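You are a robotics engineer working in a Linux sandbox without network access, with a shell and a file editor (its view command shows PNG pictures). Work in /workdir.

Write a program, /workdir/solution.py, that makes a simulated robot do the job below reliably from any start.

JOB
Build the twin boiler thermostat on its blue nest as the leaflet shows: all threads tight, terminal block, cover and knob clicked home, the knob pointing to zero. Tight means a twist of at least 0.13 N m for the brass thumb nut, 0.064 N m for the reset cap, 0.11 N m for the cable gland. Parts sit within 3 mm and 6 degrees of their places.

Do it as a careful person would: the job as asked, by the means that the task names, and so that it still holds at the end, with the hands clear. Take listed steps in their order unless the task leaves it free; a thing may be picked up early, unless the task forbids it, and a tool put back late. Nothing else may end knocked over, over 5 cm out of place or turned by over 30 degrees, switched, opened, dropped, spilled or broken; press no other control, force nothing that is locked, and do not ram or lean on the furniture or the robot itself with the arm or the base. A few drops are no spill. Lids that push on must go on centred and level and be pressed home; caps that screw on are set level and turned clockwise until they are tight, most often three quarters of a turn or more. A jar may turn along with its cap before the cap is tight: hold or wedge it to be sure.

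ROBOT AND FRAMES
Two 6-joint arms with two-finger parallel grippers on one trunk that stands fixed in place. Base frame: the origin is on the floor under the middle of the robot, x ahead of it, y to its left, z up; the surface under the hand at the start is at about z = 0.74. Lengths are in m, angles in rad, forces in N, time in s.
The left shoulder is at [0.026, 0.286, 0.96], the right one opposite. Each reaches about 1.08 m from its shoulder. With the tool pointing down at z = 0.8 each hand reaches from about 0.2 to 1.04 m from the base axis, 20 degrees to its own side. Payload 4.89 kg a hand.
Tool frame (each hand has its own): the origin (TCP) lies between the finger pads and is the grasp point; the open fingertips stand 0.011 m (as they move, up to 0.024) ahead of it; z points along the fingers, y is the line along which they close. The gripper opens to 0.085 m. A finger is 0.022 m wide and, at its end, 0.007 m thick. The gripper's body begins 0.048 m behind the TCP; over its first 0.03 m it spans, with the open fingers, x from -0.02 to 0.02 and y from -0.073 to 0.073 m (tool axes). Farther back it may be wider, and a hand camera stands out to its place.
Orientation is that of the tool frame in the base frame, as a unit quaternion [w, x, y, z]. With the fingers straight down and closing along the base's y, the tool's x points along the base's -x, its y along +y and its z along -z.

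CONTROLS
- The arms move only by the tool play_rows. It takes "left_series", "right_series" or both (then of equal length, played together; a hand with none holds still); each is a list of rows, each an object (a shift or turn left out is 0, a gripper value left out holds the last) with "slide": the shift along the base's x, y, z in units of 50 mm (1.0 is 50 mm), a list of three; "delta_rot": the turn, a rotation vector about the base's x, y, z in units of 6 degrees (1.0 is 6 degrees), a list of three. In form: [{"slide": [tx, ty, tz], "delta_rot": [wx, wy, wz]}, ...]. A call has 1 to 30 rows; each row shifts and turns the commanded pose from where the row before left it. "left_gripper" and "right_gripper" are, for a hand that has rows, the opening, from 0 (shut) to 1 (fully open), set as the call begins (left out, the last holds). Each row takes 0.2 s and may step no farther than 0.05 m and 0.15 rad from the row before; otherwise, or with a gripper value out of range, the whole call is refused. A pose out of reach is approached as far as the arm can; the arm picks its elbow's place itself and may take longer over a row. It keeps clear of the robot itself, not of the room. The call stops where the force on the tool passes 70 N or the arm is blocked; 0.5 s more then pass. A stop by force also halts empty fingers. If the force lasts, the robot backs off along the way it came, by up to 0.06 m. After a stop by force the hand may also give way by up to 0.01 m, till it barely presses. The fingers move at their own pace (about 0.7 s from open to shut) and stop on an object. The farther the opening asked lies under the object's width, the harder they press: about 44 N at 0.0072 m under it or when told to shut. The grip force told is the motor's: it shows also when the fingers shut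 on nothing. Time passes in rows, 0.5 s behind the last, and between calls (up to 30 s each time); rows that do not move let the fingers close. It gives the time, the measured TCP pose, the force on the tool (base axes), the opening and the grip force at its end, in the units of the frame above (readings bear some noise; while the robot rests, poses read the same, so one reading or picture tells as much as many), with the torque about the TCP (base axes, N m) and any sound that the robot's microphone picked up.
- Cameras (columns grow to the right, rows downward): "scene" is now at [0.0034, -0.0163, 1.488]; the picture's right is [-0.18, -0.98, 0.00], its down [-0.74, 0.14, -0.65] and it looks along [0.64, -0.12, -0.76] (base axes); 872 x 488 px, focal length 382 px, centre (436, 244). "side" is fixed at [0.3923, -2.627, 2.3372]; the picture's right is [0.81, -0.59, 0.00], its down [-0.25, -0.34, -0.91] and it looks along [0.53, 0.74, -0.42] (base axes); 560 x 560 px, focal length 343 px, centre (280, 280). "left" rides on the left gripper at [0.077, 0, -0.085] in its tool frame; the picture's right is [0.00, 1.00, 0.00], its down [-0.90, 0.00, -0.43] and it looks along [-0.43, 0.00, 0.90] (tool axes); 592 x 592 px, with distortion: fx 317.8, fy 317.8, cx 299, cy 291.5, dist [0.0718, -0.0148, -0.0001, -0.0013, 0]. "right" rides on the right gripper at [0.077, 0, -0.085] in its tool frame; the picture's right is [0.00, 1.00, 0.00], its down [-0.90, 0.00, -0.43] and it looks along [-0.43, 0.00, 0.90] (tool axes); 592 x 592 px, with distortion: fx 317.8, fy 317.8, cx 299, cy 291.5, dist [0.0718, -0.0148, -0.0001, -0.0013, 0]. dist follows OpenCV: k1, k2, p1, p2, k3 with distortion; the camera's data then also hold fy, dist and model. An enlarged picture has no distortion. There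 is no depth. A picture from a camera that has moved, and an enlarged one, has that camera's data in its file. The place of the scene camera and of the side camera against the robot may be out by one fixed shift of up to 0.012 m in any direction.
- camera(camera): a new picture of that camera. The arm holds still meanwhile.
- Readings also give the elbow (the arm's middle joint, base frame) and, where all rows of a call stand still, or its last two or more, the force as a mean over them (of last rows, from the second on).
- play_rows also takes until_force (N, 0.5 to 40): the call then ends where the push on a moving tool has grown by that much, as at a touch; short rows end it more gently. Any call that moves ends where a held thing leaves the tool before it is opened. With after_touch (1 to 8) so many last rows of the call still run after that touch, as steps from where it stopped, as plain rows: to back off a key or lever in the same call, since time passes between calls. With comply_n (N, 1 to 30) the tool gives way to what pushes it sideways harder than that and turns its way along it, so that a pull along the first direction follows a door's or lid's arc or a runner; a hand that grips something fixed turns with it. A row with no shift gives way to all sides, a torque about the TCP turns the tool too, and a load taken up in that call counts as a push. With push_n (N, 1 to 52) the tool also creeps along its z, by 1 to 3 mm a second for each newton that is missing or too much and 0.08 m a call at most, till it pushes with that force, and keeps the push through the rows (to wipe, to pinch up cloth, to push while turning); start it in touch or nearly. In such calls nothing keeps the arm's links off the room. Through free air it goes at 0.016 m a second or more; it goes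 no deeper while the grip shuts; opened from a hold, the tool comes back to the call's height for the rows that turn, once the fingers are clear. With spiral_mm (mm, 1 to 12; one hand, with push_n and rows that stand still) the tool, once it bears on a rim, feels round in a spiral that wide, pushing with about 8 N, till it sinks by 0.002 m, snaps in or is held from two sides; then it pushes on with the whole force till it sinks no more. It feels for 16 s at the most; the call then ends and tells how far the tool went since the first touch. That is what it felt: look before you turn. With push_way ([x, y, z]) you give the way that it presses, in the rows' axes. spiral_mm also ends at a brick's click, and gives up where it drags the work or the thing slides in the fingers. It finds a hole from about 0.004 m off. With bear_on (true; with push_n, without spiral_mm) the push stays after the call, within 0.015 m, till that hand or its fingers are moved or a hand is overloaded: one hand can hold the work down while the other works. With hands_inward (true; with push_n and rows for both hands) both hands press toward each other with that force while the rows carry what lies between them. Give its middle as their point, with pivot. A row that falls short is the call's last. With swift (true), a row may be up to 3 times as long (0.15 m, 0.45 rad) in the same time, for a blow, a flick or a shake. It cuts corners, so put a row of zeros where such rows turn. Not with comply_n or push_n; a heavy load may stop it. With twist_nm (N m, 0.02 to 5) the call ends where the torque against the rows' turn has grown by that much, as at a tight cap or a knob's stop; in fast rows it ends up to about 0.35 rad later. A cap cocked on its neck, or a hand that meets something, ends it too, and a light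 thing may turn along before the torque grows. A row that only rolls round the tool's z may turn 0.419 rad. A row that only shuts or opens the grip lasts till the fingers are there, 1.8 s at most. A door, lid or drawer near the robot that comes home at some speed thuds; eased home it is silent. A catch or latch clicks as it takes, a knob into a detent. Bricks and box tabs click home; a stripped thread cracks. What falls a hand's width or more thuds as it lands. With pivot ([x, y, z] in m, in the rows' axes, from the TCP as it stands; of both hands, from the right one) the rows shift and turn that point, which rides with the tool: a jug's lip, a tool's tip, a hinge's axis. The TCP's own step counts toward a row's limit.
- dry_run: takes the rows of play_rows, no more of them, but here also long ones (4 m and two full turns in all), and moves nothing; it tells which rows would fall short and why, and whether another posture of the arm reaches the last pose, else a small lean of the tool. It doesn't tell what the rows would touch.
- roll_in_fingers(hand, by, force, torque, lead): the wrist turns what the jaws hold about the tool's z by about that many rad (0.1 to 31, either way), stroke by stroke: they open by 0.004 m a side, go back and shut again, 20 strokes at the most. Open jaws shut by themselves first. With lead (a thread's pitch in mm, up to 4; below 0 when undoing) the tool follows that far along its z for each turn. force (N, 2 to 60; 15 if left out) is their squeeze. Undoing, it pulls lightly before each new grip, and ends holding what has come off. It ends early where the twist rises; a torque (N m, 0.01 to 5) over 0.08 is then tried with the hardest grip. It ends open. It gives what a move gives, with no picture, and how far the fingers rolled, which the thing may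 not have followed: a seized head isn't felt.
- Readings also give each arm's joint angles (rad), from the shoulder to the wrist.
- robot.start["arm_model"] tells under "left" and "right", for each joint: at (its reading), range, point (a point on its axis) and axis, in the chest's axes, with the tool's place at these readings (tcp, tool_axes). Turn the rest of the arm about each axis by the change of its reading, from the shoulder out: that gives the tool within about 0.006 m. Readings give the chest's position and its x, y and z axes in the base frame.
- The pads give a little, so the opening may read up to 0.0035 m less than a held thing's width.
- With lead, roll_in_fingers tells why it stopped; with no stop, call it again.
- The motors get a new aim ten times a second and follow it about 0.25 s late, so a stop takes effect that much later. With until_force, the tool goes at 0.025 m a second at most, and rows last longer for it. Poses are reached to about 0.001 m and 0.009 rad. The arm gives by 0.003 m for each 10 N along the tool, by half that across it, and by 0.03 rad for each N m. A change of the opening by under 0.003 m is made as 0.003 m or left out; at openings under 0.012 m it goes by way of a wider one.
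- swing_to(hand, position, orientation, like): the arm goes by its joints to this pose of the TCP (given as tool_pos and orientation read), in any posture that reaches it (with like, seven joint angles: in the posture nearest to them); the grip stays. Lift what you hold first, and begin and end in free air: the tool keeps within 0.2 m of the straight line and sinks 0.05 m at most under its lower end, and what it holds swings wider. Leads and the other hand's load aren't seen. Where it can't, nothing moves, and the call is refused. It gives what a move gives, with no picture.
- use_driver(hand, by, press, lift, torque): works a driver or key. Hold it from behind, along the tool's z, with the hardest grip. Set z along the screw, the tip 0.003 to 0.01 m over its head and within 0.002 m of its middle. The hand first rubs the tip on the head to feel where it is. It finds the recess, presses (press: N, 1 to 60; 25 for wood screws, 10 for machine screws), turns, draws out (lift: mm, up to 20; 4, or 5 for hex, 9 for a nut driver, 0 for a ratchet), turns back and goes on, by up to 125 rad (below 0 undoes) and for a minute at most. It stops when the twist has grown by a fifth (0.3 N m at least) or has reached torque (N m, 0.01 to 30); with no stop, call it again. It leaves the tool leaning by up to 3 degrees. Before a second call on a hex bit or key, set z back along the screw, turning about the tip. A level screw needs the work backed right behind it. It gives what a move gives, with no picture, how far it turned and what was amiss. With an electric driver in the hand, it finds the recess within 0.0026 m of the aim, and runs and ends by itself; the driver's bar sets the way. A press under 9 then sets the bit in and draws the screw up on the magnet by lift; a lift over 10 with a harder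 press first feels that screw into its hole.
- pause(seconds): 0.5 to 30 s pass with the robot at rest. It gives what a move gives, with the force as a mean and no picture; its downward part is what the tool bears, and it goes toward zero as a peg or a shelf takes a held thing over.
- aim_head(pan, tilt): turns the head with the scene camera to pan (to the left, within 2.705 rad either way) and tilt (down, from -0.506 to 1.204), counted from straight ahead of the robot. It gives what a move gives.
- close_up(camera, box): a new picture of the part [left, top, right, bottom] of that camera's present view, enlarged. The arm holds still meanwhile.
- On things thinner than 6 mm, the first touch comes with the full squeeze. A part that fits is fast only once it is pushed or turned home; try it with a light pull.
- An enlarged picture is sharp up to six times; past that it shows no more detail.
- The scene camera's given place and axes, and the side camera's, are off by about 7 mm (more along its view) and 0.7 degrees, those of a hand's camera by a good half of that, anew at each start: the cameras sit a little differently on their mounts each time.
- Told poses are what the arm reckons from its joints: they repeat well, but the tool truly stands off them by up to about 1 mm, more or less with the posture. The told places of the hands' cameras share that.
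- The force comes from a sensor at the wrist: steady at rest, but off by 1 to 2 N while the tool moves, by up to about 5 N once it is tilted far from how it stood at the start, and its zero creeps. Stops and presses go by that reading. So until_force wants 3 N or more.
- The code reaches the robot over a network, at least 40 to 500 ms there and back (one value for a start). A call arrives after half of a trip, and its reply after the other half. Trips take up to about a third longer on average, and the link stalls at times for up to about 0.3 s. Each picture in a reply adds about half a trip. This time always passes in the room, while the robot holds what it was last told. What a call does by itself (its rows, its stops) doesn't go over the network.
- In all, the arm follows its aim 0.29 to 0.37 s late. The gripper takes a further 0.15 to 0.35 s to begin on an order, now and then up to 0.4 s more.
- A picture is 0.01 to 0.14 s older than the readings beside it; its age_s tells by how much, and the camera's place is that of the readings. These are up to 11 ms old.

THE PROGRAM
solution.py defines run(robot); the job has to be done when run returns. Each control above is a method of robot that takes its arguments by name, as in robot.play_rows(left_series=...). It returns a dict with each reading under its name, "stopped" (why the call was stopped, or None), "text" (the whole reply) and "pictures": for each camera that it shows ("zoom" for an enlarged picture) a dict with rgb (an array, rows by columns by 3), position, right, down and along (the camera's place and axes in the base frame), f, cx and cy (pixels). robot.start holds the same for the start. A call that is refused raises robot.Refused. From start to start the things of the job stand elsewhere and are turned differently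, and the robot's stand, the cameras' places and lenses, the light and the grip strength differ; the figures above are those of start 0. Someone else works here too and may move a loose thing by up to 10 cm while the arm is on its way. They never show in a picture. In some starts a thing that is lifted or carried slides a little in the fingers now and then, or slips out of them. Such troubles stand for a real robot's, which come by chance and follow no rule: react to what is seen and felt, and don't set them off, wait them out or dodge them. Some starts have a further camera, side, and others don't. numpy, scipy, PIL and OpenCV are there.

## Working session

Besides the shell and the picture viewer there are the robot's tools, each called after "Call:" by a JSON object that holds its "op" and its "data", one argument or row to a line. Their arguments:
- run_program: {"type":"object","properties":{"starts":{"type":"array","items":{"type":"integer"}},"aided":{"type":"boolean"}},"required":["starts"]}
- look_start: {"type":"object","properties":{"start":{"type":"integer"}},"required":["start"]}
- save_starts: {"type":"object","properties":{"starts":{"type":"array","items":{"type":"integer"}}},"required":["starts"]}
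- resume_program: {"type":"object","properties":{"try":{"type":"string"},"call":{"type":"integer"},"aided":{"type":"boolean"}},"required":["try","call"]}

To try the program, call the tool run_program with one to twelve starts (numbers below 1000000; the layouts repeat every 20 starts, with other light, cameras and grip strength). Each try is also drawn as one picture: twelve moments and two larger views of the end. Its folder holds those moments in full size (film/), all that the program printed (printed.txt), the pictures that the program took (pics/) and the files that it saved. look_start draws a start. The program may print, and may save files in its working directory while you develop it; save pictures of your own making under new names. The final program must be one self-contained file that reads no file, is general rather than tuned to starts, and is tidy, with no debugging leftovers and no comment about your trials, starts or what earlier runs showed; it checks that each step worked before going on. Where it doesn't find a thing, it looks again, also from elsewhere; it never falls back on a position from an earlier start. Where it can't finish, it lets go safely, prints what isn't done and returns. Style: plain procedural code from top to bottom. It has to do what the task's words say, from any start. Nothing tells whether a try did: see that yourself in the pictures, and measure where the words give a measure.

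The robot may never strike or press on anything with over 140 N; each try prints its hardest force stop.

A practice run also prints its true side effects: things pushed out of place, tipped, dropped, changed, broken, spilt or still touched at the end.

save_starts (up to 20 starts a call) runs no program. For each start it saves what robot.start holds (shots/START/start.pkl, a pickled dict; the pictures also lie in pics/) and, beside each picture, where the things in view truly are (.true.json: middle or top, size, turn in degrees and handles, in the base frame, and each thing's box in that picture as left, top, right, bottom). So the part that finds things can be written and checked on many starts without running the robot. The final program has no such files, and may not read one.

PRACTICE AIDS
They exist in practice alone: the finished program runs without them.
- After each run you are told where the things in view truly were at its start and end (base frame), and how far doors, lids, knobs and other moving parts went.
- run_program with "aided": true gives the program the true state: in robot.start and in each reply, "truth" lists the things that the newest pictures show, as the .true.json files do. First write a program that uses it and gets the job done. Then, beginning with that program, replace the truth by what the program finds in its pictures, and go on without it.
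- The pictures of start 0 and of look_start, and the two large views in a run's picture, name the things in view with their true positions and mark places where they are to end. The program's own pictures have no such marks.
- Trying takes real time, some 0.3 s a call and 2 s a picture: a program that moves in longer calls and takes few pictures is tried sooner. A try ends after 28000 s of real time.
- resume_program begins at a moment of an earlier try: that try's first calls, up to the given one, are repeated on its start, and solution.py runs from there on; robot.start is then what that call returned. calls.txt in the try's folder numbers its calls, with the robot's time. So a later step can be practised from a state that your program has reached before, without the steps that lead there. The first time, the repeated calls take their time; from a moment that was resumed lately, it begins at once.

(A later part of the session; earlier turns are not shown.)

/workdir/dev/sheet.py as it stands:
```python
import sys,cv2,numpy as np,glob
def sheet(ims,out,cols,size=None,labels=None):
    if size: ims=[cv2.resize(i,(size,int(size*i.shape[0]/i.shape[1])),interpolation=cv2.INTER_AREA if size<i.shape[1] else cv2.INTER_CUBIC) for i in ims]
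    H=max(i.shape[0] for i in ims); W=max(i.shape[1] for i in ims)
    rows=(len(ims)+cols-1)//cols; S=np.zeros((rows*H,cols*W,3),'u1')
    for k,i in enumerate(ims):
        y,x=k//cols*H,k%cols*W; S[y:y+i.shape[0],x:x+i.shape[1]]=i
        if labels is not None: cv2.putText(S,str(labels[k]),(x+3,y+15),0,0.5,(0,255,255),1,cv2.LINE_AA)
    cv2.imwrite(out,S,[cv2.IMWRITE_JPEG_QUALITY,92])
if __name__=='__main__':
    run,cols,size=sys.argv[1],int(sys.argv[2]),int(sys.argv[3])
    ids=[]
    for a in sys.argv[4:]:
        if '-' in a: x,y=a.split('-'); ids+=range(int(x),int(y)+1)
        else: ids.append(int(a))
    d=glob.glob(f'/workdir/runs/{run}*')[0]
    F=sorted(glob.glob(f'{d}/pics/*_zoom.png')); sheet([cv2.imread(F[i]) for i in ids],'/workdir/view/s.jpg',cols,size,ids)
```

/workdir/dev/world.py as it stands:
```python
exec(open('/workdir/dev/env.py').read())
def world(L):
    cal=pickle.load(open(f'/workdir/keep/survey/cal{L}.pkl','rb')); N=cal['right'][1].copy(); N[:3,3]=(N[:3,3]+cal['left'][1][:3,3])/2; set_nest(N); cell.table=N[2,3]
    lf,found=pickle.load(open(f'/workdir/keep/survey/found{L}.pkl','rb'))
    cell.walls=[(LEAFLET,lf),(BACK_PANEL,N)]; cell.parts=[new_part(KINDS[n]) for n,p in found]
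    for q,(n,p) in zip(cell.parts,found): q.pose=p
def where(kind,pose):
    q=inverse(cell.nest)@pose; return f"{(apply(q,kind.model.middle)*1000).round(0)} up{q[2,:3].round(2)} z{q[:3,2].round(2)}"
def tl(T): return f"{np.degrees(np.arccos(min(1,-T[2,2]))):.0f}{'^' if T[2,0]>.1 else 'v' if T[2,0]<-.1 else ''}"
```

```bash
cd /workdir; cat src/70_handle.py
```

```text
# ---------------------------------------------------------------- taking a part


def part_picture(hand, kind, pose, margin=6 * MM):
    return picture_of(hand, apply(pose, kind.model.corners), margin)


def picture_in_hand(part):
    """A picture of the held part, as taken in the frame of the tool."""
    view = part_picture(part.hand, part.kind, tool(part.hand) @ part.in_hand)
    return SimpleNamespace(**{**vars(view), 'told': CAMERA_MOUNT, 'blockers': [(view.blockers[0][0], np.eye(4))]})


def traced(part, view, others):
    """The held part's model with the edges that face this camera, and with those that the picture shows on it as well."""
    model, local = part.kind.model, inverse(eye_pose(view)) @ part.in_hand
    eye, tensor = inverse(local)[:3, 3], gradients(view.rgb, 1.5)
    own, skin = facing_edges(model, eye), model.skin[dot(model.normals, eye - model.skin) > 0]
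    own = own[unblocked(view, model, part.in_hand, model.points[own], [])]
    samples = apply(local, skin[unblocked(view, model, part.in_hand, skin, others)])
    if min(len(samples), len(own)) < 20:
        return model
    strength = np.sqrt(tensor[..., 2])
    rows, columns = np.nonzero(strength > 10)
    slope = np.arctan2(tensor[rows, columns, 1], tensor[rows, columns, 0]) / 2
    uv, normals = np.column_stack([columns, rows]), np.column_stack([np.cos(slope), np.sin(slope)])
    beside = [strength[tuple(np.clip(np.round(uv + side * normals), 0, len(strength) - 1).astype(int).T[::-1])] for side in (-1, 1)]
    distance, nearest = cKDTree(pixels(view, samples)).query(uv)
    depth = samples[nearest, 2:]
    points, lengths = apply(inverse(local), np.column_stack([(uv - view.centre) / view.f, np.ones(len(uv))]) * depth), depth[:, 0] / view.f
    keep = np.flatnonzero((strength[rows, columns] >= np.maximum(*beside)) & (distance * lengths < 0.9 * model.step)
                          & (np.abs(apply(part.in_hand, points)[:, 1]) < (part.width / 2 - 1) * MM))
    stride = len(keep) // 600 + 1
    keep = keep[::stride]
    points = np.concatenate([model.points[own], points[keep]])
    return SimpleNamespace(**{
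        **vars(model), 'points': points, 'faces': np.tile(unit(eye - points)[:, None], (1, 2, 1)), 'sharp': np.ones(len(points), bool),
        'tangents': np.concatenate([model.tangents[own], np.cross(UP, normals[keep] @ np.eye(2, 3)) @ local[:3, :3]]),
        'weights': np.concatenate([model.weights[own], stride * lengths[keep] / model.step]), 'radii': 0 * model.radii, 'templates': {}})


def holding(part):
    return -4 < finger_gap(part.hand) - part.width < 1.5


def slid_poses(part, view, pads, sideways):
    """The held part's pose as it was, and those that the picture suggests if it has sunk along the z of pads or swung about its y."""
    arm = np.linalg.norm(apply(part.in_hand, part.kind.model.corners) - pads[:3, 3], axis=1).max()
    pitches, chosen = 8 * np.sinh(np.arange(-14, 15) / 8) * np.clip(MM / arm, 0.012, 0.04), [part.in_hand]
    poses = [pads @ frame(turn([0, pitch, 0]), (side * MM, 0, fall * MM)) @ inverse(pads) @ part.in_hand
             for pitch in pitches for fall in range(-4, 9) for side in range(-sideways, sideways + 1)]
    for pose in ranked(part.trace, poses, [view], 0.7 * MM)[:60]:
        if len(chosen) < 4 and all(apart(part.kind, pose, other) > 1.2 * MM for other in chosen):
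            chosen.append(pose)
    return chosen


def look_in_hand(part):
    """Measure where the held part now sits between the fingers. Tells whether it was found there."""
    if not holding(part):
        return False
    view, fits = picture_in_hand(part), []
    pads = frame(aligning(UP, -(view.tool[2, :3] + part.traced_at[2, :3]) * [1, 0, 1]), (0, 0, (fingertip(part.width) - 3) * MM))
    sideways = min(round(3 * angle(view.tool[2, :3], part.traced_at[2, :3])), 2)
    spread = [(0.15 + 0.3 * sideways) * MM, 0.4 * MM, MM, 0.01, 0.03, 0.01]
    for pose in slid_poses(part, view, pads, sideways):
        motion, score = fit_group([(part.trace, pose)], pads, [view], (1.4 if fits else 0.7) * MM, spread)
        change = inverse(pads) @ motion @ pose @ inverse(part.in_hand) @ pads
        unlikely = np.abs(change[:3, 3]) @ [14, 4, 4] + 0.25 * abs(change[0, 2])
        fits.append(((0.92 if fits else 1) * score - unlikely, score, motion @ pose))
    _, score, pose = max(fits, key=lambda fit: fit[0])
    if score > 0.28 and apart(part.kind, pose, part.in_hand) > 0.6 * MM:
        part.in_hand = pose
        part.trace, part.traced_at = traced(part, view, []), view.tool
    return score > 0.28


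def feel_to(hand, goal, force=6.0, step=0.005):
    """Go straight to goal unless something is met. Tells whether nothing was."""
    return move(hand, goal, step, until_force=force)


def withdraw(hand, way, distance, first=0.0):
    """Back a hand away, slowly at first unless a longer first step is given."""
    start = tool(hand)
    steps = np.concatenate([[0.003, 0.008, 0.017], np.arange(0.03, distance, 0.02), [distance]])
    return play(hand, [shifted(start, way * k) for k in steps[(steps >= first) & (steps <= distance)]])


def least_score(part):
    """How well a picture has to bear out a part that is to be gripped: the more often it was found again, the less."""
    return max(0.45 - 0.1 * part.misses, 0.25)


def close_in(part, plan, grip, views):
    """Bring the open fingers around a part, with a last look on the way, and close them. Tells whether they hold it."""
    hand, back, before = plan.hand, -plan.take[:3, 2], part.pose
    if not move(hand, shifted(before @ grip, back * 0.05), 0.025) or not feel_to(hand, shifted(before @ grip, back * 0.015)):
        return False
    last = part_picture(hand, part.kind, part.pose)
    if in_sight(part, last) and not all(relocate(part, some, 1.4 * MM, 0.73 * least_score(part)) for some in ([last], [*views, last])):
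        return False
    if not feel_to(hand, part.pose @ grip, step=0.004):
        return False
    set_gap(hand, 0)
    return holding(part)


def take(part, plan):
    """Look at a part, grip it as planned and lift it. Tells whether it is in the hand."""
    kind, hand, gap, back = part.kind, plan.hand, plan.gap, -plan.take[:3, 2]
    grip, planned, part.hand, part.width = inverse(part.pose) @ plan.take, part.pose, hand, plan.width
    entry = clear_pose(hand, plan.take, back, gap, 0.06)
    if entry is None or not travel(hand, entry, gap):
        part.shunned.append((hand, plan.take))
        return False
    views = [part_picture(hand, kind, part.pose, 10 * MM)]
    if (in_sight(part, views[0]) or not part.misses) and not relocate(part, views, 3 * MM, least_score(part), roam=True):
        part.shunned += [(hand, plan.take)] * (part.misses > 1)
        lose(part)
        return False
    if apart(kind, planned, part.pose) > 3 * MM:
        return False
    if not close_in(part, plan, grip, views):
        set_gap(hand, gap)
        withdraw(hand, back, max((entry - tool(hand))[:3, 3] @ back, 0.02))
        part.shunned.append((hand, plan.take))
        lose(part)
        return False
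    cell.held, part.in_hand = part, inverse(tool(hand)) @ part.pose
    part.shunned, part.misses, part.stuck, part.touched = [], 0, 0, cell.reading['t']
    view = picture_in_hand(part)
    others = [(model, inverse(view.tool) @ pose) for model, pose in obstacles()]
    part.in_hand, _ = refit(kind, part.in_hand, [view], 2.5 * MM, [0.0005, 0.002, 0.0002, 0.01, 0.01, 0.05], others)
    part.trace = traced(part, view, others)
    part.traced_at, part.gripped = view.tool, part.in_hand
    return withdraw(hand, plan.way, 0.07 if plan.way[2] > 0.99 else 0.12)


def push_clear(part):
    """Push a part along the bench, out of a place where it can't be gripped."""
    plan = plan_push(part, obstacles(part))
    if plan and travel(plan.hand, plan.entry, 0):
        if feel_to(plan.hand, plan.start):
            feel_to(plan.hand, shifted(plan.start, plan.shift), 10)
            part.pose, part.pushed = shifted(part.pose, plan.shift), plan.shift
        withdraw(plan.hand, -plan.start[:3, 2], np.linalg.norm((plan.entry - plan.start)[:3, 3]))


# ---------------------------------------------------------------- making a part fast

ROLL_LIMIT = 2.85


def wrist_roll(hand):
    return posture(hand, tool(hand)[None])[0][0, 5]


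def wrist_twist(hand):
    """The torque against a clockwise turn about the tool's z."""
    return -tool(hand)[:3, 2] @ cell.reading[hand + '_wrist_torque']


def spin(hand, by, rest=0, **options):
    """Roll the tool about its z, then let it rest for so many rows. Gives the turns that it made."""
    start, before, count = tool(hand), wrist_roll(hand), int(abs(by) / 0.41) + 1
    play(hand, [start @ at(yaw=by * min(k + 1, count) / count) for k in range(count + rest)], **options)
    return (wrist_roll(hand) - before) / (2 * np.pi)


def regrip(part, roll, place):
    """Open the fingers, roll them round the part and grip it again with the tool at place. Gives the twist while open."""
    hand = part.hand
    set_gap(hand, part.width + 5.5)
    spin(hand, roll - wrist_roll(hand))
    idle = wrist_twist(hand)
    play(hand, [frame(tool(hand)[:3, :3], place)] * 3, part.width - 8)
    return idle


def tighten(part, place, least):
    """Turn the part on in small steps until the twist is well over least, unless it turns freely. Gives the highest twist."""
    idle, highest = regrip(part, min(wrist_roll(part.hand), 1.0), place), 0.0
    for step in range(26):
        spin(part.hand, 0.06, rest=2)
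        highest = max(highest, wrist_twist(part.hand) - idle)
        if highest > least + 0.045 or step > 7 and highest < 0.05:
            break
    return highest


def screw_down(part):
    """Turn the held part down its thread, stroke by stroke, and tighten it. If that fails, take it off again and say so."""
    hand, (turns, pitch, least) = part.hand, THREADS[part.kind.name]
    start, turned = tool(hand)[:3, 3], 0.0
    for _ in range(2 * turns + 2):
        turned += spin(hand, ROLL_LIMIT - wrist_roll(hand), twist_nm=0.09)
        place = start - min(turned, turns) * pitch * MM * UP
        if cell.reading['stopped'] or turned > turns:
            highest = tighten(part, place - 1.5 * MM * UP * (part.kind.name == 'nut'), least)
            if highest > 0.6 * least and turned > 0.6 * turns:
                highest = highest if highest > 1.1 * least else tighten(part, place - 2.5 * MM * UP, least)
                cell.doubts += [f'a {part.kind.name} took a twist of only {highest:.3f} N m'] * int(highest < least)
                return True
            if highest > least:
                break
        regrip(part, -ROLL_LIMIT, place)
        if not holding(part):
            return False
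    order('roll_in_fingers', hand=hand, by=-min(2 * np.pi * (turned + 1), 31), force=40, lead=-pitch)
    set_gap(hand, 0)
    return False


def clicked():
    return any('snap' in sound or 'click' in sound for sound in cell.sounds)


def press_on(part, place):
    """Press on top of a part that is not held, with the fingers shut."""
    hand, top = part.hand, part.pose[2, 3] + (71.2 * MM if part.kind.name == 'cover' else part.kind.model.high[2])
    touch = frame(tool(hand)[:3, :3], (*place[:2], top + fingertip(0) * MM))
    if travel(hand, shifted(touch, 0.03 * UP), 0) and not feel_to(hand, shifted(touch, -0.004 * UP), step=0.004):
        play(hand, [tool(hand)] * 12, push_n=50)
    withdraw(hand, UP, 0.07, 0.03)


# ---------------------------------------------------------------- putting a part down


def base_picture(hand, part, wanted):
    """A picture of what lies around the place where a part is wanted."""
    reach = 0.8 * min(part.kind.model.radius + 0.04, 0.1)
    corners = reach * np.array(list(product((-1, 1), (-1, 1), (0,)))) @ cell.nest[:3, :3].T
    return picture_of(hand, apply(wanted, part.kind.model.middle) + corners, 0.01)


def lookout(part, wanted, things):
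    """A pose above the place where the held part is wanted from which the camera sees past the part."""
    points = points_near(things, wanted[:3, 3], part.kind.model.radius + 0.03)[::20]
    for side in (0, 0.05, -0.05, 0.09, -0.09, 0.13, -0.13, 0):
        pose = clear_pose(part.hand, wanted @ inverse(part.in_hand) @ frame(pos=(0, side, 0)), UP, part.width)
        if pose is not None:
            back = inverse(pose @ part.in_hand)
            if not len(points) or hidden(part.kind.model, apply(back, points), apply(back @ pose, CAMERA_MOUNT[:3, 3])).mean() < 0.3:
                break
    return pose


def hover_height(model, pose, things):
    """How far above this pose a part is still 5 mm from the things that it goes onto."""
    points = points_near(things, apply(pose, model.middle), model.radius + 0.1)
    for height in np.arange(0.1, 0.008, -0.001):
        if clearance(model, apply(inverse(shifted(pose, height * UP)), points), 6 * MM).min(initial=1) < 5 * MM:
            return height + MM
    return 0.008


def sits_askew(part, plan):
    """Whether the held part has slid so far between the fingers that it is better gripped anew than put as planned."""
    goal, swung = plan.wanted @ inverse(part.in_hand), angle(part.in_hand[:3, 2], part.gripped[:3, 2])
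    slide, points = apart(part.kind, part.in_hand, part.gripped), points_near(obstacles(), goal[:3, 3], 0.2)
    if not plan.target.base or slide < MM or part.slides > 2:
        return False
    if plan.target.seat and (part.kind.name in THREADS or part.kind.name in CLICKS):
        return slide > 1.5 * MM or swung > 0.04
    return swung > 0.11 or room_for_gripper(goal[None], part.width + 6, part.width + 3, points)[0] < 0.3


def bring(part, plan):
    """Carry the held part to just above its place and line it up. Gives the pose that it is to have there, or None."""
    hand, wanted, things = part.hand, plan.wanted, base_things(plan.target.base)
    pose = lookout(part, wanted, things)
    if pose is None or not travel(hand, pose):
        return None
    views, height = [], hover_height(part.kind.model, wanted, things)
    for closer in (True, False):
        if not look_in_hand(part):
            return None
        if sits_askew(part, plan):
            part.slides += 1
            return None
        if things:
            views.append(base_picture(hand, part, wanted))
            motion, score = fit_group(things, frame(pos=plan.wanted[:3, 3]), views, 2.5 * MM, [0.002, 0.002, 0.0001, 0.0005, 0.0005, 0.01])
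            wanted = motion @ plan.wanted
            if plan.target.seat and score < 0.2:
                return None
        goal = shifted(wanted @ inverse(part.in_hand), height * UP)
        if closer and not (travel(hand, shifted(goal, 0.015 * UP)) and feel_to(hand, goal)):
            return None
    return wanted if move(hand, goal) else None


def height_over(part, wanted):
    return (tool(part.hand)[2, 3] - (wanted @ inverse(part.in_hand))[2, 3]) / MM


def insert(part, wanted, plan):
    """Let the held part down into its place, feeling for the way in if it catches. Tells whether it went in."""
    hand, name = part.hand, part.kind.name if plan.target.seat else None
    proud = THREADS[name][0] * THREADS[name][1] if name in THREADS else CLICKS.get(name, 0)
    caught, jammed = (1.7, 5) if name in THREADS else (1.3, 1.6) if name == 'bezel' else (2.2, 2.5)
    feel_to(hand, shifted(wanted @ inverse(part.in_hand), -(0.007 + plan.target.drop) * UP), 8 if plan.target.base else 4, 0.0035)
    if not plan.target.base or not holding(part):
        return holding(part) and height_over(part, wanted) < 6
    if height_over(part, wanted) > proud + caught or name and part.jams:
        play(hand, [tool(hand)] * 3, push_n=10, spiral_mm=4, push_way=[0, 0, -1])
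    in_line = np.linalg.norm((tool(hand) @ part.in_hand - wanted)[:2, 3]) < 5 * MM
    low_enough = -4 - plan.target.drop / MM < height_over(part, wanted) < proud + jammed
    return holding(part) and (in_line and low_enough or name in CLICKS and clicked())


def let_go(part):
    """Open the fingers and draw them away from the part."""
    hand, pressing = part.hand, abs(cell.reading[part.hand + '_ft_force'][2]) > 6
    part.pose, cell.held = tool(hand) @ part.in_hand, None
    set_gap(hand, part.width + 6)
    withdraw(hand, -tool(hand)[:3, 2], 0.07, 0.03 if pressing else 0)


def stayed(part, wanted, exactly):
    """Look whether a part that was let go lies where it was wanted: exactly, or else thereabouts."""
    for again in (False, True):
        part.pose = wanted
        views = pictures_around(apply(wanted, part.kind.model.middle), max(part.kind.model.radius, 0.05)) if again \
            else [part_picture(part.hand, part.kind, wanted, (10 if exactly else 20) * MM)]
        if relocate(part, views, 3 * MM, 0.33 if again and exactly else 0.45, roam=not exactly) \
                and not (exactly and apart(part.kind, part.pose, wanted) > (3 + again) * MM):
            return True
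    return False


def put(part, plan):
    """Set the held part down as planned, make it fast if this is its seat, and look whether it stayed there."""
    hand, name = part.hand, part.kind.name if plan.target.seat else None
    for _ in range(2):
        wanted, cell.sounds = bring(part, plan), []
        if wanted is None:
            return False
        if insert(part, wanted, plan):
            break
        part.jams += plan.target.seat
        withdraw(hand, UP, 0.03 + max(part.kind.model.high[2], 0.01))
    else:
        return False
    if name in THREADS and not screw_down(part):
        part.jams += 1
        withdraw(hand, UP, 0.05)
        return False
    if name in CLICKS:
        play(hand, [tool(hand)] * 10, push_n=35)
    let_go(part)
    if name in CLICKS and not clicked():
        press_on(part, apply(wanted, [-12 * MM * (name == 'cover'), 0, 0]))
    fast = name in THREADS or name in CLICKS and clicked()
    if not stayed(part, plan.target.fall @ shifted(wanted, -plan.target.drop * UP), plan.target.base is not None):
        if not fast:
            part.tumbled = True
            lose(part)
            return False
        cell.doubts.append(f'the {name} is fast, but was not seen in its place')
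    if name in CLICKS and not fast:
        part.presses += 1
        if part.presses < 3:
            return False
        cell.doubts.append(f'the {name} was not heard to click')
    if plan.target.seat:
        part.pose, part.seated = plan.wanted, True
    return True


def set_aside(part):
    """Free the hand of a part that could not be put where it was wanted, or note that it has fallen."""
    hand = part.hand
    set_gap(hand, 0)
    plan = holding(part) and plan_for_held(part, obstacles())
    if plan:
        put(part, plan)
    if cell.held is None:
        return
    if finger_gap(hand) > 2:
        for spot in free_spots(obstacles()):
            goal = frame(tool(hand)[:3, :3], spot)
            above = clear_pose(hand, goal, UP, part.width)
            if above is not None and travel(hand, above):
                feel_to(hand, goal, 5)
                break
    let_go(part)
    part.tumbled = True
    lose(part)
```

```bash
cd /workdir; for s in 97 98; do echo == $s; n=$(grep -n "travel failed.* 0 calls" runs/028_start$s/notes.txt | head -1 | cut -d: -f1); sed -n "$((n>14?n-14:1)),$((n+1))p" runs/028_start$s/notes.txt | cut -c1-420; done
```

```text
== 97
      search sensor 1s None
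      search sensor anyhow 5s None
    [391 t944 r1236] -> [-192.  107.   11.] up[ 0.98 -0.01  0.22]
  [391 t944 r1242] sensor [-192.  107.   11.] up[ 0.98 -0.01  0.22] left w36 z73.3 22>60 way1.0 to rack 6s
      travel failed left bring 1 calls stopped in row 7 (left hand): the held thing left the tool; the commanded pose is now the measured one
    [402 t975 r1266] PUT FAILED sensor held
    [402 t975 r1266] SET ASIDE sensor gap0.0
    [405 t980 r1270] LOOK FOR sensor [-235.   88.  117.] up[0.67 0.43 0.61] tumbled
      search sensor 1s e0.47 c0.59 [-240.  110.   11.] up[ 0.97 -0.04  0.22]
      search sensor anyhow 6s e0.48 c0.59 [-240.  110.   11.] up[ 0.97 -0.07  0.22]
    [413 t997 r1293] -> [-240.  110.   11.] up[ 0.97 -0.04  0.22]
  [413 t997 r1299] sensor [-240.  110.   11.] up[ 0.97 -0.04  0.22] left w36 z60.6 22>17 way0.7 to [-220.  190.   12.] up[0.97 0.   0.23] 6s
    [422 t1026 r1319] TAKE FAILED sensor held
    [422 t1026 r1319] SET ASIDE sensor gap35.6
      travel failed left bring 0 calls False
    [423 t1028 r1321] PUT FAILED sensor held
== 98
    [341 t735 r989] PUT FAILED blade held
    [341 t735 r989] SET ASIDE blade gap0.0
    [344 t740 r992] LOOK FOR blade [-59.  23. 162.] up[0. 0. 1.] tumbled
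      search blade 5s e0.37 c0.77 [-54. 105.   8.] up[ 0.03 -0.37  0.93]
      search blade anyhow 6s e0.73 c0.92 [-54. 104.   5.] up[-0.    0.02 -1.  ]
    [352 t760 r1020] -> [-54. 104.   4.] up[ 0. -0. -1.]
    [360 t791 r1040] CHECK moved False in place 0.56 d[ 0.4  -0.31  0.1 ] r[ 0.02  0.27 -0.22] 3 views 3s
  [360 t791 r1065] blade [-54. 104.   4.] up[ 0. -0. -1.] left w44 z0.8 30>60 way1.0 to [-450.   90.    8.] up[0. 1. 0.] 25s
  [380 t845 r1119] blade [-450.   90.    9.] up[-0.  1. -0.] left w44 z11.5 30>60 way1.0 to [-450.   90.    4.] up[0. 0. 1.] 14s
    [390 t874 r1137] PRACTICE DROP blade [-449.   83.   93.] up[-0.49  0.59  0.64]
      travel failed left bring 3 calls t: 878.1 left_tool_pos: [0.8161, 0.4536, 0.8569] left_orientation: [0.291, 0.773, -0.563, -0.043] left_ft_force: [0.6, -0.5, -0.2] left_mean force: [0.61, -0.6,
    [392 t878 r1139] PUT FAILED blade held
    [392 t878 r1139] SET ASIDE blade gap0.0
    [395 t883 r1142] LOOK FOR blade [-449.   84.   94.] up[-0.49  0.59  0.64] tumbled
      travel failed left pictures_around 0 calls False
      travel failed left pictures_around 0 calls False
```

```bash
cd /workdir; cat dev/harness.py | head -220; cat dev/ck.py; cat dev/env.py
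```

```text
# ================================================================ DEV HARNESS
import os, sys, pickle, time, glob
sys.path.insert(0,'/workdir/dev')
np.set_printoptions(precision=2,suppress=True,linewidth=170)
_src=open('/workdir/dev/env.py').read(); exec(_src[_src.index('def overlay'):_src.index('def rectify')])
H=SimpleNamespace(cmd={},n=0,t=0,log=open('log.txt','w'),notes=open('notes.txt','w'),pic=0,start=int(os.getcwd().split('start')[-1].split('_')[0]),t0=time.time(),last=None)
os.makedirs('ov',exist_ok=True); os.makedirs('vw',exist_ok=True)
_print=print
def print(*a,**k):
    _print(*a,file=H.log,flush=True); _print(*a,file=H.notes,flush=True)
    if str(a[0]).startswith(('The ','Not','ABORT','EXCEPTION')): _print(*a,**k)
def log(*a): _print(*a,file=H.log,flush=True)
_order=order
def order(name,**a):
    hh=a.get('hand') or a.get('camera') or ('left' if 'left_series' in a else 'right')
    raw=lambda:frame(Rotation.from_quat(np.roll(cell.reading[hh+'_orientation'],-1)).as_matrix(),cell.reading[hh+'_tool_pos'])
    if hh in SIDE and hh not in H.cmd: H.cmd[hh]=raw()
    r=_order(name,**a); err=''
    if hh in SIDE:
        for row in a.get(hh+'_series',[]): H.cmd[hh]=frame(turn(np.radians(6*np.array(row.get('delta_rot',[0,0,0.]))))@H.cmd[hh][:3,:3],H.cmd[hh][:3,3]+.05*np.array(row.get('slide',[0,0,0.])))
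        err=f"e{(raw()-H.cmd[hh])[:3,3]*1000}{np.degrees(rotvec(raw()[:3,:3]@H.cmd[hh][:3,:3].T))}"
        if r['stopped'] or 'push_n' in a or name=='roll_in_fingers' or np.linalg.norm((raw()-H.cmd[hh])[:3,3])>.005: H.cmd[hh]=raw(); err+='!'
        if name=='close_up': log('      pic',err)
    H.n+=1; H.t=r.get('t',H.t); H.last=r
    if name!='close_up':
        h=a.get('hand') or ('left' if 'left_series' in a else 'right')
        rest={k:(len(v) if k.endswith('series') else round(v,3) if isinstance(v,float) else v) for k,v in a.items()}
        extra={k:v for k,v in r.items() if not k.startswith(('left','right','chest','head','pictures','text','truth')) and k!='t' and v}
        p=apply(inverse(cell.nest),tool(h)[:3,3])*1000 if cell.nest is not None else 0
        log(f"    #{H.n} {H.t:.1f} {name} {rest} -> {p} F{np.array(r[h+'_ft_force']).round(1)} Tz{r[h+'_wrist_torque'][2]:.3f} gap{finger_gap(h):.1f} g{r[h+'_gripper_force']:.0f} {err}",{k:str(v)[:90] for k,v in extra.items()} or '')
        if name!='play_rows' or 'push_n' in a or 'twist_nm' in a or 'ound' in r['text'] or ('!' in err and not r['stopped']): log('       |',' / '.join(l for l in r['text'].split('\n') if not l.startswith(('left_','right_','chest','head','t:','truth')))[:700])
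    return r
MODELS={id(k.model):n for n,k in KINDS.items()}; MODELS.update({id(m):n for n,(m,_) in FIXTURES.items()})
def delta(new,old,model):
    d=(apply(new,model.middle)-apply(old,model.middle))*1000; return f"d{d} r{np.degrees(rotvec(new[:3,:3]@old[:3,:3].T))}"
def snap(tag,view,items,others=()):
    im=overlay(view,items,None,420,others,k=1,rad=9); cv2.putText(im,f'{H.n} {tag}',(3,14),0,.5,(0,255,255),1,cv2.LINE_AA)
    H.pic+=1; cv2.imwrite(f'ov/{H.n:04d}_{H.pic:04d}_{tag.split()[0]}.jpg',im,[cv2.IMWRITE_JPEG_QUALITY,85])
def dump(tag,**kw):
    def enc(x):
        if isinstance(x,SimpleNamespace) and hasattr(x,'rgb'):
            return dict(view=1,png=cv2.imencode('.jpg',x.rgb[...,::-1],[cv2.IMWRITE_JPEG_QUALITY,97,cv2.IMWRITE_JPEG_SAMPLING_FACTOR,cv2.IMWRITE_JPEG_SAMPLING_FACTOR_444])[1],f=x.f,centre=x.centre,told=x.told,camera=x.camera,blockers=enc(x.blockers),tool=getattr(x,'tool',None),gap=finger_gap(x.camera) if x.camera in SIDE else 0)
        if isinstance(x,SimpleNamespace) and hasattr(x,'slabs'): return ('model',MODELS.get(id(x),'leaflet' if x is LEAFLET else 'panel' if x is BACK_PANEL else 'room' if x is LEAFLET_ROOM else 'gripper'))
        if isinstance(x,(list,tuple)): return [enc(y) for y in x]
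        return x
    pickle.dump(dict({k:enc(v) for k,v in kw.items()},mount=dict(MOUNT_ERROR),cream=dict(CREAM),nest=cell.nest),open(f'vw/{H.n:04d}_{H.pic:04d}_{tag}.pkl','wb'))
def where(kind,pose):
    q=inverse(cell.nest)@pose; return f"{(apply(q,kind.model.middle)*1000).round(0)} up{q[2,:3].round(2)}"
def stamp(): return f"[{H.n} t{H.t:.0f} r{time.time()-H.t0:.0f}]"
def wrap():
    def deco(g):
        name=g.__name__[2:]; f=globals()[name]
        def w(*a,**k): return g(f,*a,**k)
        globals()[name]=w
    return deco
def caller(k=3): return sys._getframe(k).f_code.co_name
def parts_state(): return [{**{k:v for k,v in vars(p).items() if k!='trace'},'kind':p.kind.name} for p in cell.parts]
H.quiet=False
@wrap()
def w_refit(f,kind,pose,views,reach,spread,others=()):
    new,s=f(kind,pose,views,reach,spread,others); ride=views[-1].told is CAMERA_MOUNT
    log(f"      fit {kind.name}{' in hand' if ride else ''} v{len(views)} {delta(new,pose,kind.model)} s{s:.2f}"+(f" at {apply(new,kind.model.middle)*1000}" if ride else ''))
    if not H.quiet:
        snap(f"{kind.name}{' hand' if ride else ''} {s:.2f}",views[-1],[(kind.model,new)],others); dump(kind.name,views=views,pose=pose,new=new,others=others,ride=ride)
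    return new,s
@wrap()
def w_fit_group(f,things,pivot,views,reach,spread,others=()):
    m,s=f(things,pivot,views,reach,spread,others)
    if caller()!='fit_pose':
        log(f"      group v{len(views)} d{(apply(m,pivot[:3,3])-pivot[:3,3])*1000} r{np.degrees(rotvec(m[:3,:3]))} s{s:.2f}")
        snap(f'group {s:.2f}',views[-1],[(a,m@b) for a,b in things]); dump('group',views=views,things=things,pivot=pivot,motion=m)
    elif caller(4)=='look_in_hand': H.scores.append(s)
    return m,s
@wrap()
def w_picture_in_hand(f,part):
    H.view=f(part); return H.view
@wrap()
def w_look_in_hand(f,part):
    H.scores=[]; old,trace=part.in_hand,part.trace; H.view=None; s=f(part); pads=at(z=fingertip(part.width)-3); sh=(part.in_hand@inverse(old)@pads-pads)[:3,3]/MM
    msg=f"      in hand {part.kind.name} {s} scores {np.array(H.scores)} pads{sh} r{np.degrees(rotvec(part.in_hand[:3,:3]@old[:3,:3].T))} n{len(trace.points)}{'' if trace is not part.kind.model else ' MODEL'} gap{finger_gap(part.hand):.1f}"
    (print if not s or old is not part.in_hand else log)(msg)
    if H.view is not None: snap(f'trace {part.kind.name} {s}',H.view,[(trace,part.in_hand)]); dump('trace',views=[H.view],kind=part.kind.name,old=old,new=part.in_hand,width=part.width)
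    return s
@wrap()
def w_plan_push(f,part,things):
    m=f(part,things); print(' ',stamp(),'PUSH',part.kind.name,where(part.kind,part.pose),m and (m.hand,m.start[:3,2].round(2),(cell.nest[:3,:3].T@m.shift*1000).round())); return m
@wrap()
def w_travel(f,hand,goal,gap=None):
    n=H.n; r=f(hand,goal,gap)
    if not r: print('      travel failed',hand,caller(3),H.n-n,'calls',H.last and H.n>n and (H.last['stopped'] or H.last['text'][:160].replace('\n',' ')))
    return r
@wrap()
def w_plan_move(f,part,goals,things):
    t=time.time(); m=f(part,goals,things)
    tl=lambda T:f"{np.degrees(np.arccos(min(1,-T[2,2]))):.0f}"
    if m is None: print(' ',stamp(),'NO PLAN',part.kind.name,where(part.kind,part.pose),f'{time.time()-t:.0f}s'); dump('noplan',parts=parts_state(),leaflet=cell.walls[0][1],index=[p is part for p in cell.parts].index(True))
    else: print(f"  {stamp()} {part.kind.name} {where(part.kind,part.pose)} {m.hand} w{m.width:.0f} z{apply(inverse(part.pose)@m.take,[0,0,fingertip(m.width)*MM])[2]*1000:.1f} {tl(m.take)}>{tl(m.wanted@inverse(part.pose)@m.take)} way{m.way[2]:.1f} to {'SEAT' if m.target.seat else m.target.base or where(part.kind,m.target.pose)} {time.time()-t:.0f}s")
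    return m
@wrap()
def w_take(f,part,plan):
    r=f(part,plan)
    if not r: print('   ',stamp(),'TAKE FAILED',part.kind.name,'lost' if part.pose is None else 'held' if cell.held else 'replan')
    return r
@wrap()
def w_put(f,part,plan):
    r=f(part,plan)
    if not r: print('   ',stamp(),'PUT FAILED',part.kind.name,'lost' if part.pose is None else 'held' if cell.held else 'down')
    return r
@wrap()
def w_height_over(f,part,wanted):
    h=f(part,wanted); H.heights.append(round(h,2)); return h
@wrap()
def w_insert(f,part,wanted,plan):
    H.heights=[]; n=H.n; r=f(part,wanted,plan); off=(tool(part.hand)@part.in_hand-wanted)[:2,3]*1000
    (log if r and H.n-n<2 and not plan.target.seat else print)(f"      insert {part.kind.name} {r} h{list(dict.fromkeys(map(float,H.heights)))} off{off} calls{H.n-n}"); return r
@wrap()
def w_tighten(f,part,place,least):
    n=H.n; r=f(part,place,least); print(f"      tighten {part.kind.name} {r:.3f} calls{H.n-n}"); return r
@wrap()
def w_spin(f,hand,by,rest=0,**k):
    r=f(hand,by,rest,**k)
    if 'twist_nm' in k: H.turned=getattr(H,'turned',0)+r
    return r
@wrap()
def w_screw_down(f,part):
    H.turned=0; r=f(part); print(f"      screw {part.kind.name} {r} turned {H.turned:.2f}"); return r
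@wrap()
def w_stayed(f,part,wanted,exactly):
    r=f(part,wanted,exactly); (log if r else print)(f"      stayed {part.kind.name} {r}",delta(part.pose,wanted,part.kind.model) if r else '',[s for s in cell.sounds if s]); return r
@wrap()
def w_search(f,kind,views,low,high,known,anyhow=False):
    t=time.time(); r=f(kind,views,low,high,known,anyhow)
    (log if r and not H.surveyed and r.edges>.5 else print)(f"      search {kind.name}{' anyhow' if anyhow else ''} {time.time()-t:.0f}s",f"e{r.edges:.2f} c{r.colours:.2f} {where(kind,r.pose)}" if r else None)
    if r:
        m=kind.model; v=max(views_of(m,r.pose,views),key=lambda v:len(sampled_skin(v,m,r.pose,known)[0])/len(m.skin)+share_in_view(v,m,r.pose))
        H.pic+=1; cv2.imwrite(f'ov/{H.n:04d}_{H.pic:04d}_search.jpg',overlay(v,[(m,r.pose)],1.3,420,known,rad=9),[cv2.IMWRITE_JPEG_QUALITY,85])
    return r
H.surveyed=False
@wrap()
def w_take_stock(f,views,low,high,wanted=None):
    dump('stock',views=views,low=low,high=high,parts=parts_state(),leaflet=cell.walls[0][1],wanted=wanted and wanted.kind.name,offset=dict(cell.offset))
    before=[p.pose for p in cell.parts]; H.quiet=True; f(views,low,high,wanted); H.quiet=False
    for p,b in zip(cell.parts,before):
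        if b is not None and (p.pose is None or apart(p.kind,p.pose,b)>2*MM): print('      stock:',p.kind.name,'was',where(p.kind,b),'now',p.pose is not None and where(p.kind,p.pose))
@wrap()
def w_look_for(f,part):
    print('   ',stamp(),'LOOK FOR',part.kind.name,part.last is not None and where(part.kind,part.last),'tumbled'*part.tumbled); f(part)
    print('   ',stamp(),'->',part.pose is not None and where(part.kind,part.pose))
@wrap()
def w_set_aside(f,part):
    print('   ',stamp(),'SET ASIDE',part.kind.name,f'gap{finger_gap(part.hand):.1f}'); f(part)
@wrap()
def w_press_on(f,part,place):
    print('   ',stamp(),'PRESS ON',part.kind.name); f(part,place)
@wrap()
def w_calibrate(f,hand,views):
    r=f(hand,views); print('calibrate',hand,len(views),f'{r[2]:.2f}',np.degrees(r[1]),MOUNT_ERROR[hand][:3,3]*1000,np.degrees(rotvec(MOUNT_ERROR[hand][:3,:3]))); return r
@wrap()
def w_next_move(f,parts,seat):
    checkpoint()
    if H.t>H.limit or os.path.exists('/workdir/STOP'): raise SystemExit('time guard')
    return f(parts,seat)
H.limit=2600; H.disturbed=False
def checkpoint():
    st={k:v for k,v in vars(cell).items() if k not in('robot','parts','walls','fixtures','reading')}
    st['parts']=parts_state(); st['leaflet']=cell.walls[0][1]
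    os.makedirs('/workdir/keep/ck',exist_ok=True); pickle.dump((st,dict(MOUNT_ERROR),dict(CREAM),H.n),open(f'/workdir/keep/ck/{H.start}_{H.t:.2f}.pkl','wb'))
    log(f'CHECKPOINT call {H.n} t {H.t:.2f}')
def restore(robot):
    H.t=robot.start['t']
    if H.t==0: return False
    f=min(glob.glob(f'/workdir/keep/ck/{H.start}_*.pkl'),key=lambda f:abs(float(f.split('_')[-1][:-4])-H.t)); print('restore',f,H.t)
    st,m,c,H.n=pickle.load(open(f,'rb')); MOUNT_ERROR.update(m); CREAM.update(c); lf=st.pop('leaflet'); parts=st.pop('parts'); vars(cell).update(st); set_nest(cell.nest)
    cell.walls=[(LEAFLET,lf),(BACK_PANEL,cell.nest)]; cell.parts=[SimpleNamespace(**{**vars(new_part(None)),**p,'kind':KINDS[p['kind']]}) for p in parts]
    return True
def rss():
    import resource; return resource.getrusage(resource.RUSAGE_SELF).ru_maxrss//1024
@wrap()
def w_survey_bench(f):
    r=restore(cell.robot) or f(); cell.disturbed|=H.disturbed; H.surveyed=True
    print(stamp(),'surveyed',r,'missing',[p.kind.name for p in cell.parts if p.pose is None],'rss',rss(),'nest',cell.nest[:3,3],np.degrees(rotvec(cell.nest[:3,:3]))[2].round(1)); return r
@wrap()
def w_follow_leaflet(f):
    for _ in range(3):
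        try: return f()
        except Exception:
            import traceback; print('EXCEPTION',traceback.format_exc())
            if cell.held is not None: set_aside(cell.held)
@wrap()
def w_shifted_on_nest(f,whole,seat,views,others):
    t=time.time(); r=f(whole,seat,views,others); dump('check',views=views,parts=parts_state(),leaflet=cell.walls[0][1])
    for v in views: snap('check',v,[(whole.kind.model,whole.pose)],others)
    print('   ',stamp(),'CHECK moved',r[0],f'in place {r[1]:.2f}',delta(whole.pose,seat,whole.kind.model),len(views),'views',f'{time.time()-t:.0f}s'); return r
@wrap()
def w_check_build(f):
    before=[p.seated for p in cell.parts]; f()
    for p,b in zip(cell.parts,before):
        if b and not p.seated: print('    CAME OFF',p.kind.name,where(p.kind,p.last))
@wrap()
def w_run(f,robot):
    try: f(robot)
    except SystemExit as e: print('ABORT',e)
    print(stamp(),'end rss',rss())
# ---- practice drops
import random
H.chaos={}; H.doom=None; H.rng=random.Random(H.start); H.only=None
_take2=take
def take(part,plan):
    p=H.chaos.get(H.start,0); H.doom=None
    if isinstance(p,dict): p=p.get(part.kind.name,0)
    if H.rng.random()<p*0.4**getattr(part,'doomed',0): H.doom=H.rng.randrange(3,34)
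    return _take2(part,plan)
@wrap()
def w_play(f,hand,poses,gap=None,**options):
    p=cell.held
    if p is not None and H.doom is not None and not options and gap is None and sys._getframe(2).f_code.co_name in('withdraw','travel'):
        poses=list(poses); H.doom-=len(poses)
        if H.doom<0:
            k=len(poses)+H.doom; H.doom=None; p.doomed=getattr(p,'doomed',0)+1
exec(open('/workdir/dev/world.py').read())
def load_ck(f):
    st,m,c,n=pickle.load(open(f,'rb')); MOUNT_ERROR.update(m); CREAM.update(c); lf=st.pop('leaflet'); parts=st.pop('parts'); vars(cell).update(st); set_nest(cell.nest)
    cell.walls=[(LEAFLET,lf),(BACK_PANEL,cell.nest)]; cell.parts=[SimpleNamespace(**{**vars(new_part(None)),**p,'kind':KINDS[p['kind']]}) for p in parts]
def play_out(verbose=True,limit=8):
    """plan the current step to its end, moving the parts as planned"""
    name,seat=STEPS[sum(p.seated for p in cell.parts)]; seat=cell.nest@ON_NEST@seat; out=[]
    for i in range(limit):
        parts=sorted([p for p in cell.parts if p.kind.name==name and not p.seated and p.pose is not None],key=lambda p:(base_of(p) is None,-p.touched))
        t=time.time(); part,m=next_move(parts,seat)
        if m is None:
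            out.append('NONE')
            if verbose: print('   none',where(parts[0].kind,parts[0].pose))
            if parts[0].stuck>=2: return out
            parts[0].stuck+=1; continue
        if verbose: print('  ',part.kind.name,where(part.kind,part.pose),m.hand,f'w{m.width:.0f}',tl(m.take),f'way{m.way[2]:.2f}','->','SEAT' if m.target.seat else m.target.base or where(part.kind,m.target.pose),f'{time.time()-t:.0f}s')
        out.append(m.hand[0]+':'+('SEAT' if m.target.seat else m.target.base or 'bench')); cell.working=m.hand; part.stuck=0; part.touched+=1
        part.pose=m.target.fall@shifted(m.wanted,-m.target.drop*UP)
        if m.target.seat: part.seated=True; return out
    return out
if __name__=='__main__' and len(sys.argv)>1 and sys.argv[1].endswith('.pkl'):
    for f in sys.argv[1:]:
        load_ck(f); print(f,'nest',cell.nest[:3,3]); print([ (apply(inverse(cell.nest),s)[:2]*1000).round().tolist() for s in free_spots(obstacles())]); play_out()
"""dev: exec the source files into one namespace"""
import glob,sys,pickle,time,os,json
sys.path.insert(0,'/workdir/dev')
for _f in sorted(glob.glob('/workdir/src/*.py')): exec(compile(open(_f).read(),_f,'exec'))
np.set_printoptions(precision=3,suppress=True,linewidth=170)
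from sheet import sheet
def overlay(view,items,crop=None,size=None,others=(),k=2,col=(255,0,255),rad=12):
    im=cv2.resize(view.rgb[...,::-1],None,fx=k,fy=k,interpolation=cv2.INTER_CUBIC); U=[np.zeros((0,2))]
    for model,pose in items:
        local=inverse(eye_pose(view))@pose
        ch=facing_edges(model,inverse(local)[:3,3]); ch=ch[unblocked(view,model,pose,model.points[ch],[o for o in items if o[1] is not pose]+list(others))]
        U.append((pixels(view,apply(local,model.points[ch]))+.5)*k-.5)
    U=np.concatenate(U)
    lo=np.zeros(2,int); hi=np.array(im.shape[1::-1])
    if crop and len(U):
        c=(U.min(0)+U.max(0))/2; r=min((U.max(0)-U.min(0)).max()/2*float(crop)*1.1+8,hi.min()/2); lo=np.clip(c-r,0,hi-2*r).astype(int); hi=lo+int(2*r)
    im=im[lo[1]:hi[1],lo[0]:hi[0]]; s=(size or 592)/im.shape[1]; im=cv2.resize(im,None,fx=s,fy=s,interpolation=cv2.INTER_AREA if s<1 else cv2.INTER_CUBIC)
    for u in (U-lo+.5)*s-.5: cv2.circle(im,tuple((u*16).round().astype(int).tolist()),rad,col,-1,cv2.LINE_AA,4)
    return im
def rectify(view,pose,xr,yr,k,z=0):
    X,Y=np.meshgrid(np.arange(xr[0],xr[1],1/k),np.arange(yr[1],yr[0],-1/k)); P=np.stack([X,Y,X*0+z],-1)*MM
    return lookup(view.rgb,pixels(view,apply(inverse(eye_pose(view))@pose,P)))[...,::-1].copy()
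def load_survey(s):
    d=pickle.load(open(f'/workdir/keep/survey/{s}.pkl','rb'))
    for i,v in enumerate(d['views']):
        v.rgb=cv2.imdecode(v.png,1)[...,::-1].copy(); v.i=i; v.whole=None
        if v.camera in SIDE: v.blockers=[(gripper_shape(round(v.gap),6),v.tool)]
    return d
def survey(L):
    d=load_survey(L); cal=pickle.load(open(f'/workdir/keep/survey/cal{L}.pkl','rb'))
    for h in cal: MOUNT_ERROR[h]=cal[h][0]
    N=cal['right'][1].copy(); N[:3,3]=(N[:3,3]+cal['left'][1][:3,3])/2; set_nest(N); cell.table=N[2,3]
    d['vs']=[v for v in d['views'] if v.tag in('survey','near')]
    for v in d['views']:
        if v.camera in SIDE: v.told=shifted(v.told,N[:3,3]-cal[v.camera][1][:3,3]); v.blockers=[(m,shifted(p,N[:3,3]-cal[v.camera][1][:3,3])) for m,p in v.blockers]
    d['truth']=json.load(open(f'/workdir/shots/{L}/pics/000_scene.true.json'))['things']
    return d
LAYOUTS=(0,1,2,3,4,5,6,7,8,9,12,16)
```

```bash
cd /workdir; grep -n "#41[4-9] \|#42[0-6] " runs/028_start97/log.txt | cut -c1-300 | head -20; grep -A1 "#421 \|#422 " runs/028_start97/log.txt | cut -c1-500| head; echo; grep -n "#38[6-9] \|#39[0-6] " runs/028_start98/log.txt | cut -c1-300 | head -20;  grep -A1 "#39[2-5] " runs/028_start98/log.txt | cut -c1-600| head -20; ls runs/028_start97 runs/028_start98; sed -n 420,426p runs/028_start97/calls.txt | cut -c1-400
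```

```text
768:    #414 1016.9 play_rows {'left_series': 22, 'left_gripper': 0.494} -> [-267.1   162.69  108.29] F[ 0.2  0.5 -0.8] Tz0.030 gap42.3 g0 e[ 0.12 -0.33  0.58][-0.11 -0.08 -0.2 ] 
772:    #416 1018.4 play_rows {'left_series': 2} -> [-260.25  152.73   80.28] F[ 0.   0.7 -0.7] Tz0.050 gap42.3 g0 e[-0.41 -0.03 -0.01][ 0.2   0.24 -0.02] 
773:    #417 1020.5 play_rows {'left_series': 7, 'until_force': 6.0} -> [-251.04  143.64   48.69] F[-0.5  0.5 -0.6] Tz0.060 gap42.3 g0 e[-0.24 -0.13  0.22][-0.08  0.1   0.19] 
777:    #419 1022.5 play_rows {'left_series': 5, 'until_force': 6.0} -> [-246.57  139.73   34.91] F[ 0.   0.8 -0.3] Tz0.050 gap42.3 g0 e[ 0.19 -0.92  0.79][ 0.05 -0.08 -0.01] 
778:    #420 1024.1 play_rows {'left_series': 1, 'left_gripper': 0.0} -> [-246.97  139.83   35.21] F[ 0.2  0.4 -0.3] Tz0.050 gap35.6 g52 e[ 0.29 -0.52  1.09][ 0.05 -0.08 -0.01] 
781:    #422 1026.5 play_rows {'left_series': 9} -> [-285.81  179.57   91.03] F[ 0.3  0.4 -1.1] Tz0.000 gap35.6 g52 e[-23.22 -18.43 -28.06][ 0.16 -0.08 -0.03]! 
785:    #423 1027.5 play_rows {'left_series': 1, 'left_gripper': 0.0} -> [-285.81  179.57   91.23] F[ 0.   0.6 -0.6] Tz0.020 gap35.6 g52 e[0.  0.  0.2][0. 0. 0.] 
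792:    #424 1030.5 play_rows {'left_series': 1, 'left_gripper': 0.494} -> [-285.71  179.57   91.23] F[ 0.   0.6 -0.4] Tz0.020 gap42.0 g0 e[ 0.  -0.1  0.2][ 0.   -0.11  0.01] 
793:    #425 1031.8 play_rows {'left_series': 7} -> [-287.81  180.37   98.23] F[-0.2  0.8 -0.6] Tz0.030 gap42.0 g0 e[-18.14 -15.47 -57.88][-0.1  -0.44  0.19]! 
    #422 1026.5 play_rows {'left_series': 9} -> [-285.81  179.57   91.03] F[ 0.3  0.4 -1.1] Tz0.000 gap35.6 g52 e[-23.22 -18.43 -28.06][ 0.16 -0.08 -0.03]! 
       | left hand out of reach, approached as far as the arm can: row 7 (row 7: joint 3 at its end (1 is at the shoulder); short by 0.011 m and 0.0 rad) / left joints allow a turn about the tool's z of: [2.967, -2.967]

794:    #386 865.9 play_rows {'left_series': 4, 'until_force': 6.0} -> [-436.51  101.73   27.53] F[-0.2 -0.3  0.1] Tz0.020 gap50.0 g0 e[ 0.01  0.26 -0.26][-0.08 -0.   -0.13] 
795:    #387 868.1 play_rows {'left_series': 1, 'left_gripper': 0.0} -> [-436.51  101.73   27.73] F[ 0.1 -0.3  0.1] Tz0.050 gap44.0 g36 e[ 0.01  0.26 -0.06][-0.08 -0.   -0.13] 
798:    #389 871.4 play_rows {'left_series': 7} -> [-436.79  102.43   97.97] F[-0.3 -0.1 -0.1] Tz-0.010 gap44.0 g36 e[0.71 0.16 0.14][-0.08 -0.   -0.13] 
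799:    #390 874.2 play_rows {'left_series': 8} -> [-454.26   95.7   116.26] F[ 0.4 -0.4 -0.5] Tz-0.010 gap44.0 g36 e[0.3  0.52 0.51][-0.21 -0.23  0.1 ] 
801:    #391 876.1 play_rows {'left_series': 1, 'left_gripper': 0.6} -> [-454.06   95.9   116.36] F[ 0.7 -0.6 -0.1] Tz-0.040 gap50.8 g0 e[0.5  0.32 0.61][-0.06 -0.24 -0.02] 
802:    #392 878.1 play_rows {'left_series': 1, 'left_gripper': 0.0} -> [-454.06   95.9   116.36] F[ 0.6 -0.5 -0.2] Tz-0.030 gap0.0 g29 e[0.5  0.32 0.61][-0.06 -0.24 -0.02] 
806:    #393 879.4 play_rows {'left_series': 1, 'left_gripper': 0.0} -> [-454.06   95.9   116.36] F[ 0.5 -0.4 -0.2] Tz-0.020 gap0.0 g29 e[0.5  0.32 0.61][-0.06 -0.24 -0.02] 
807:    #394 881.2 play_rows {'left_series': 1, 'left_gripper': 0.588} -> [-454.06   95.9   116.36] F[ 0.6 -0.4 -0.1] Tz-0.040 gap49.6 g0 e[0.5  0.32 0.61][-0.06 -0.24 -0.02] 
808:    #395 883.4 play_rows {'left_series': 7} -> [-478.76  119.6   167.26] F[ 0.4 -0.6 -0.6] Tz-0.020 gap49.6 g0 e[-3.39 -3.09 -6.36][ 0.05 -0.46 -0.  ]! 
    #392 878.1 play_rows {'left_series': 1, 'left_gripper': 0.0} -> [-454.06   95.9   116.36] F[ 0.6 -0.5 -0.2] Tz-0.030 gap0.0 g29 e[0.5  0.32 0.61][-0.06 -0.24 -0.02] 
      travel failed left bring 3 calls t: 878.1 left_tool_pos: [0.8161, 0.4536, 0.8569] left_orientation: [0.291, 0.773, -0.563, -0.043] left_ft_force: [0.6, -0.5, -0.2] left_mean force: [0.61, -0.6,
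--
    #393 879.4 play_rows {'left_series': 1, 'left_gripper': 0.0} -> [-454.06   95.9   116.36] F[ 0.5 -0.4 -0.2] Tz-0.020 gap0.0 g29 e[0.5  0.32 0.61][-0.06 -0.24 -0.02] 
    #394 881.2 play_rows {'left_series': 1, 'left_gripper': 0.588} -> [-454.06   95.9   116.36] F[ 0.6 -0.4 -0.1] Tz-0.040 gap49.6 g0 e[0.5  0.32 0.61][-0.06 -0.24 -0.02] 
    #395 883.4 play_rows {'left_series': 7} -> [-478.76  119.6   167.26] F[ 0.4 -0.6 -0.6] Tz-0.020 gap49.6 g0 e[-3.39 -3.09 -6.36][ 0.05 -0.46 -0.  ]! 
       | left hand out of reach, approached as far as the arm can: row 6 (row 6: joint 3 at its end (1 is at the shoulder); short by 0.008 m and 0.0 rad) / left joints allow a turn about the tool's z of: [4.538, -1.571]
runs/028_start97:
calls.txt
film
film.png
log.txt
notes.txt
ov
pics
printed.txt
solution.py
vw

runs/028_start98:
calls.txt
film
film.png
log.txt
notes.txt
ov
pics
printed.txt
solution.py
vw
420 1024.1 s play_rows
421 1024.2 s close_up
422 1026.5 s play_rows
423 1027.5 s play_rows
424 1030.5 s play_rows
425 1031.8 s play_rows
```

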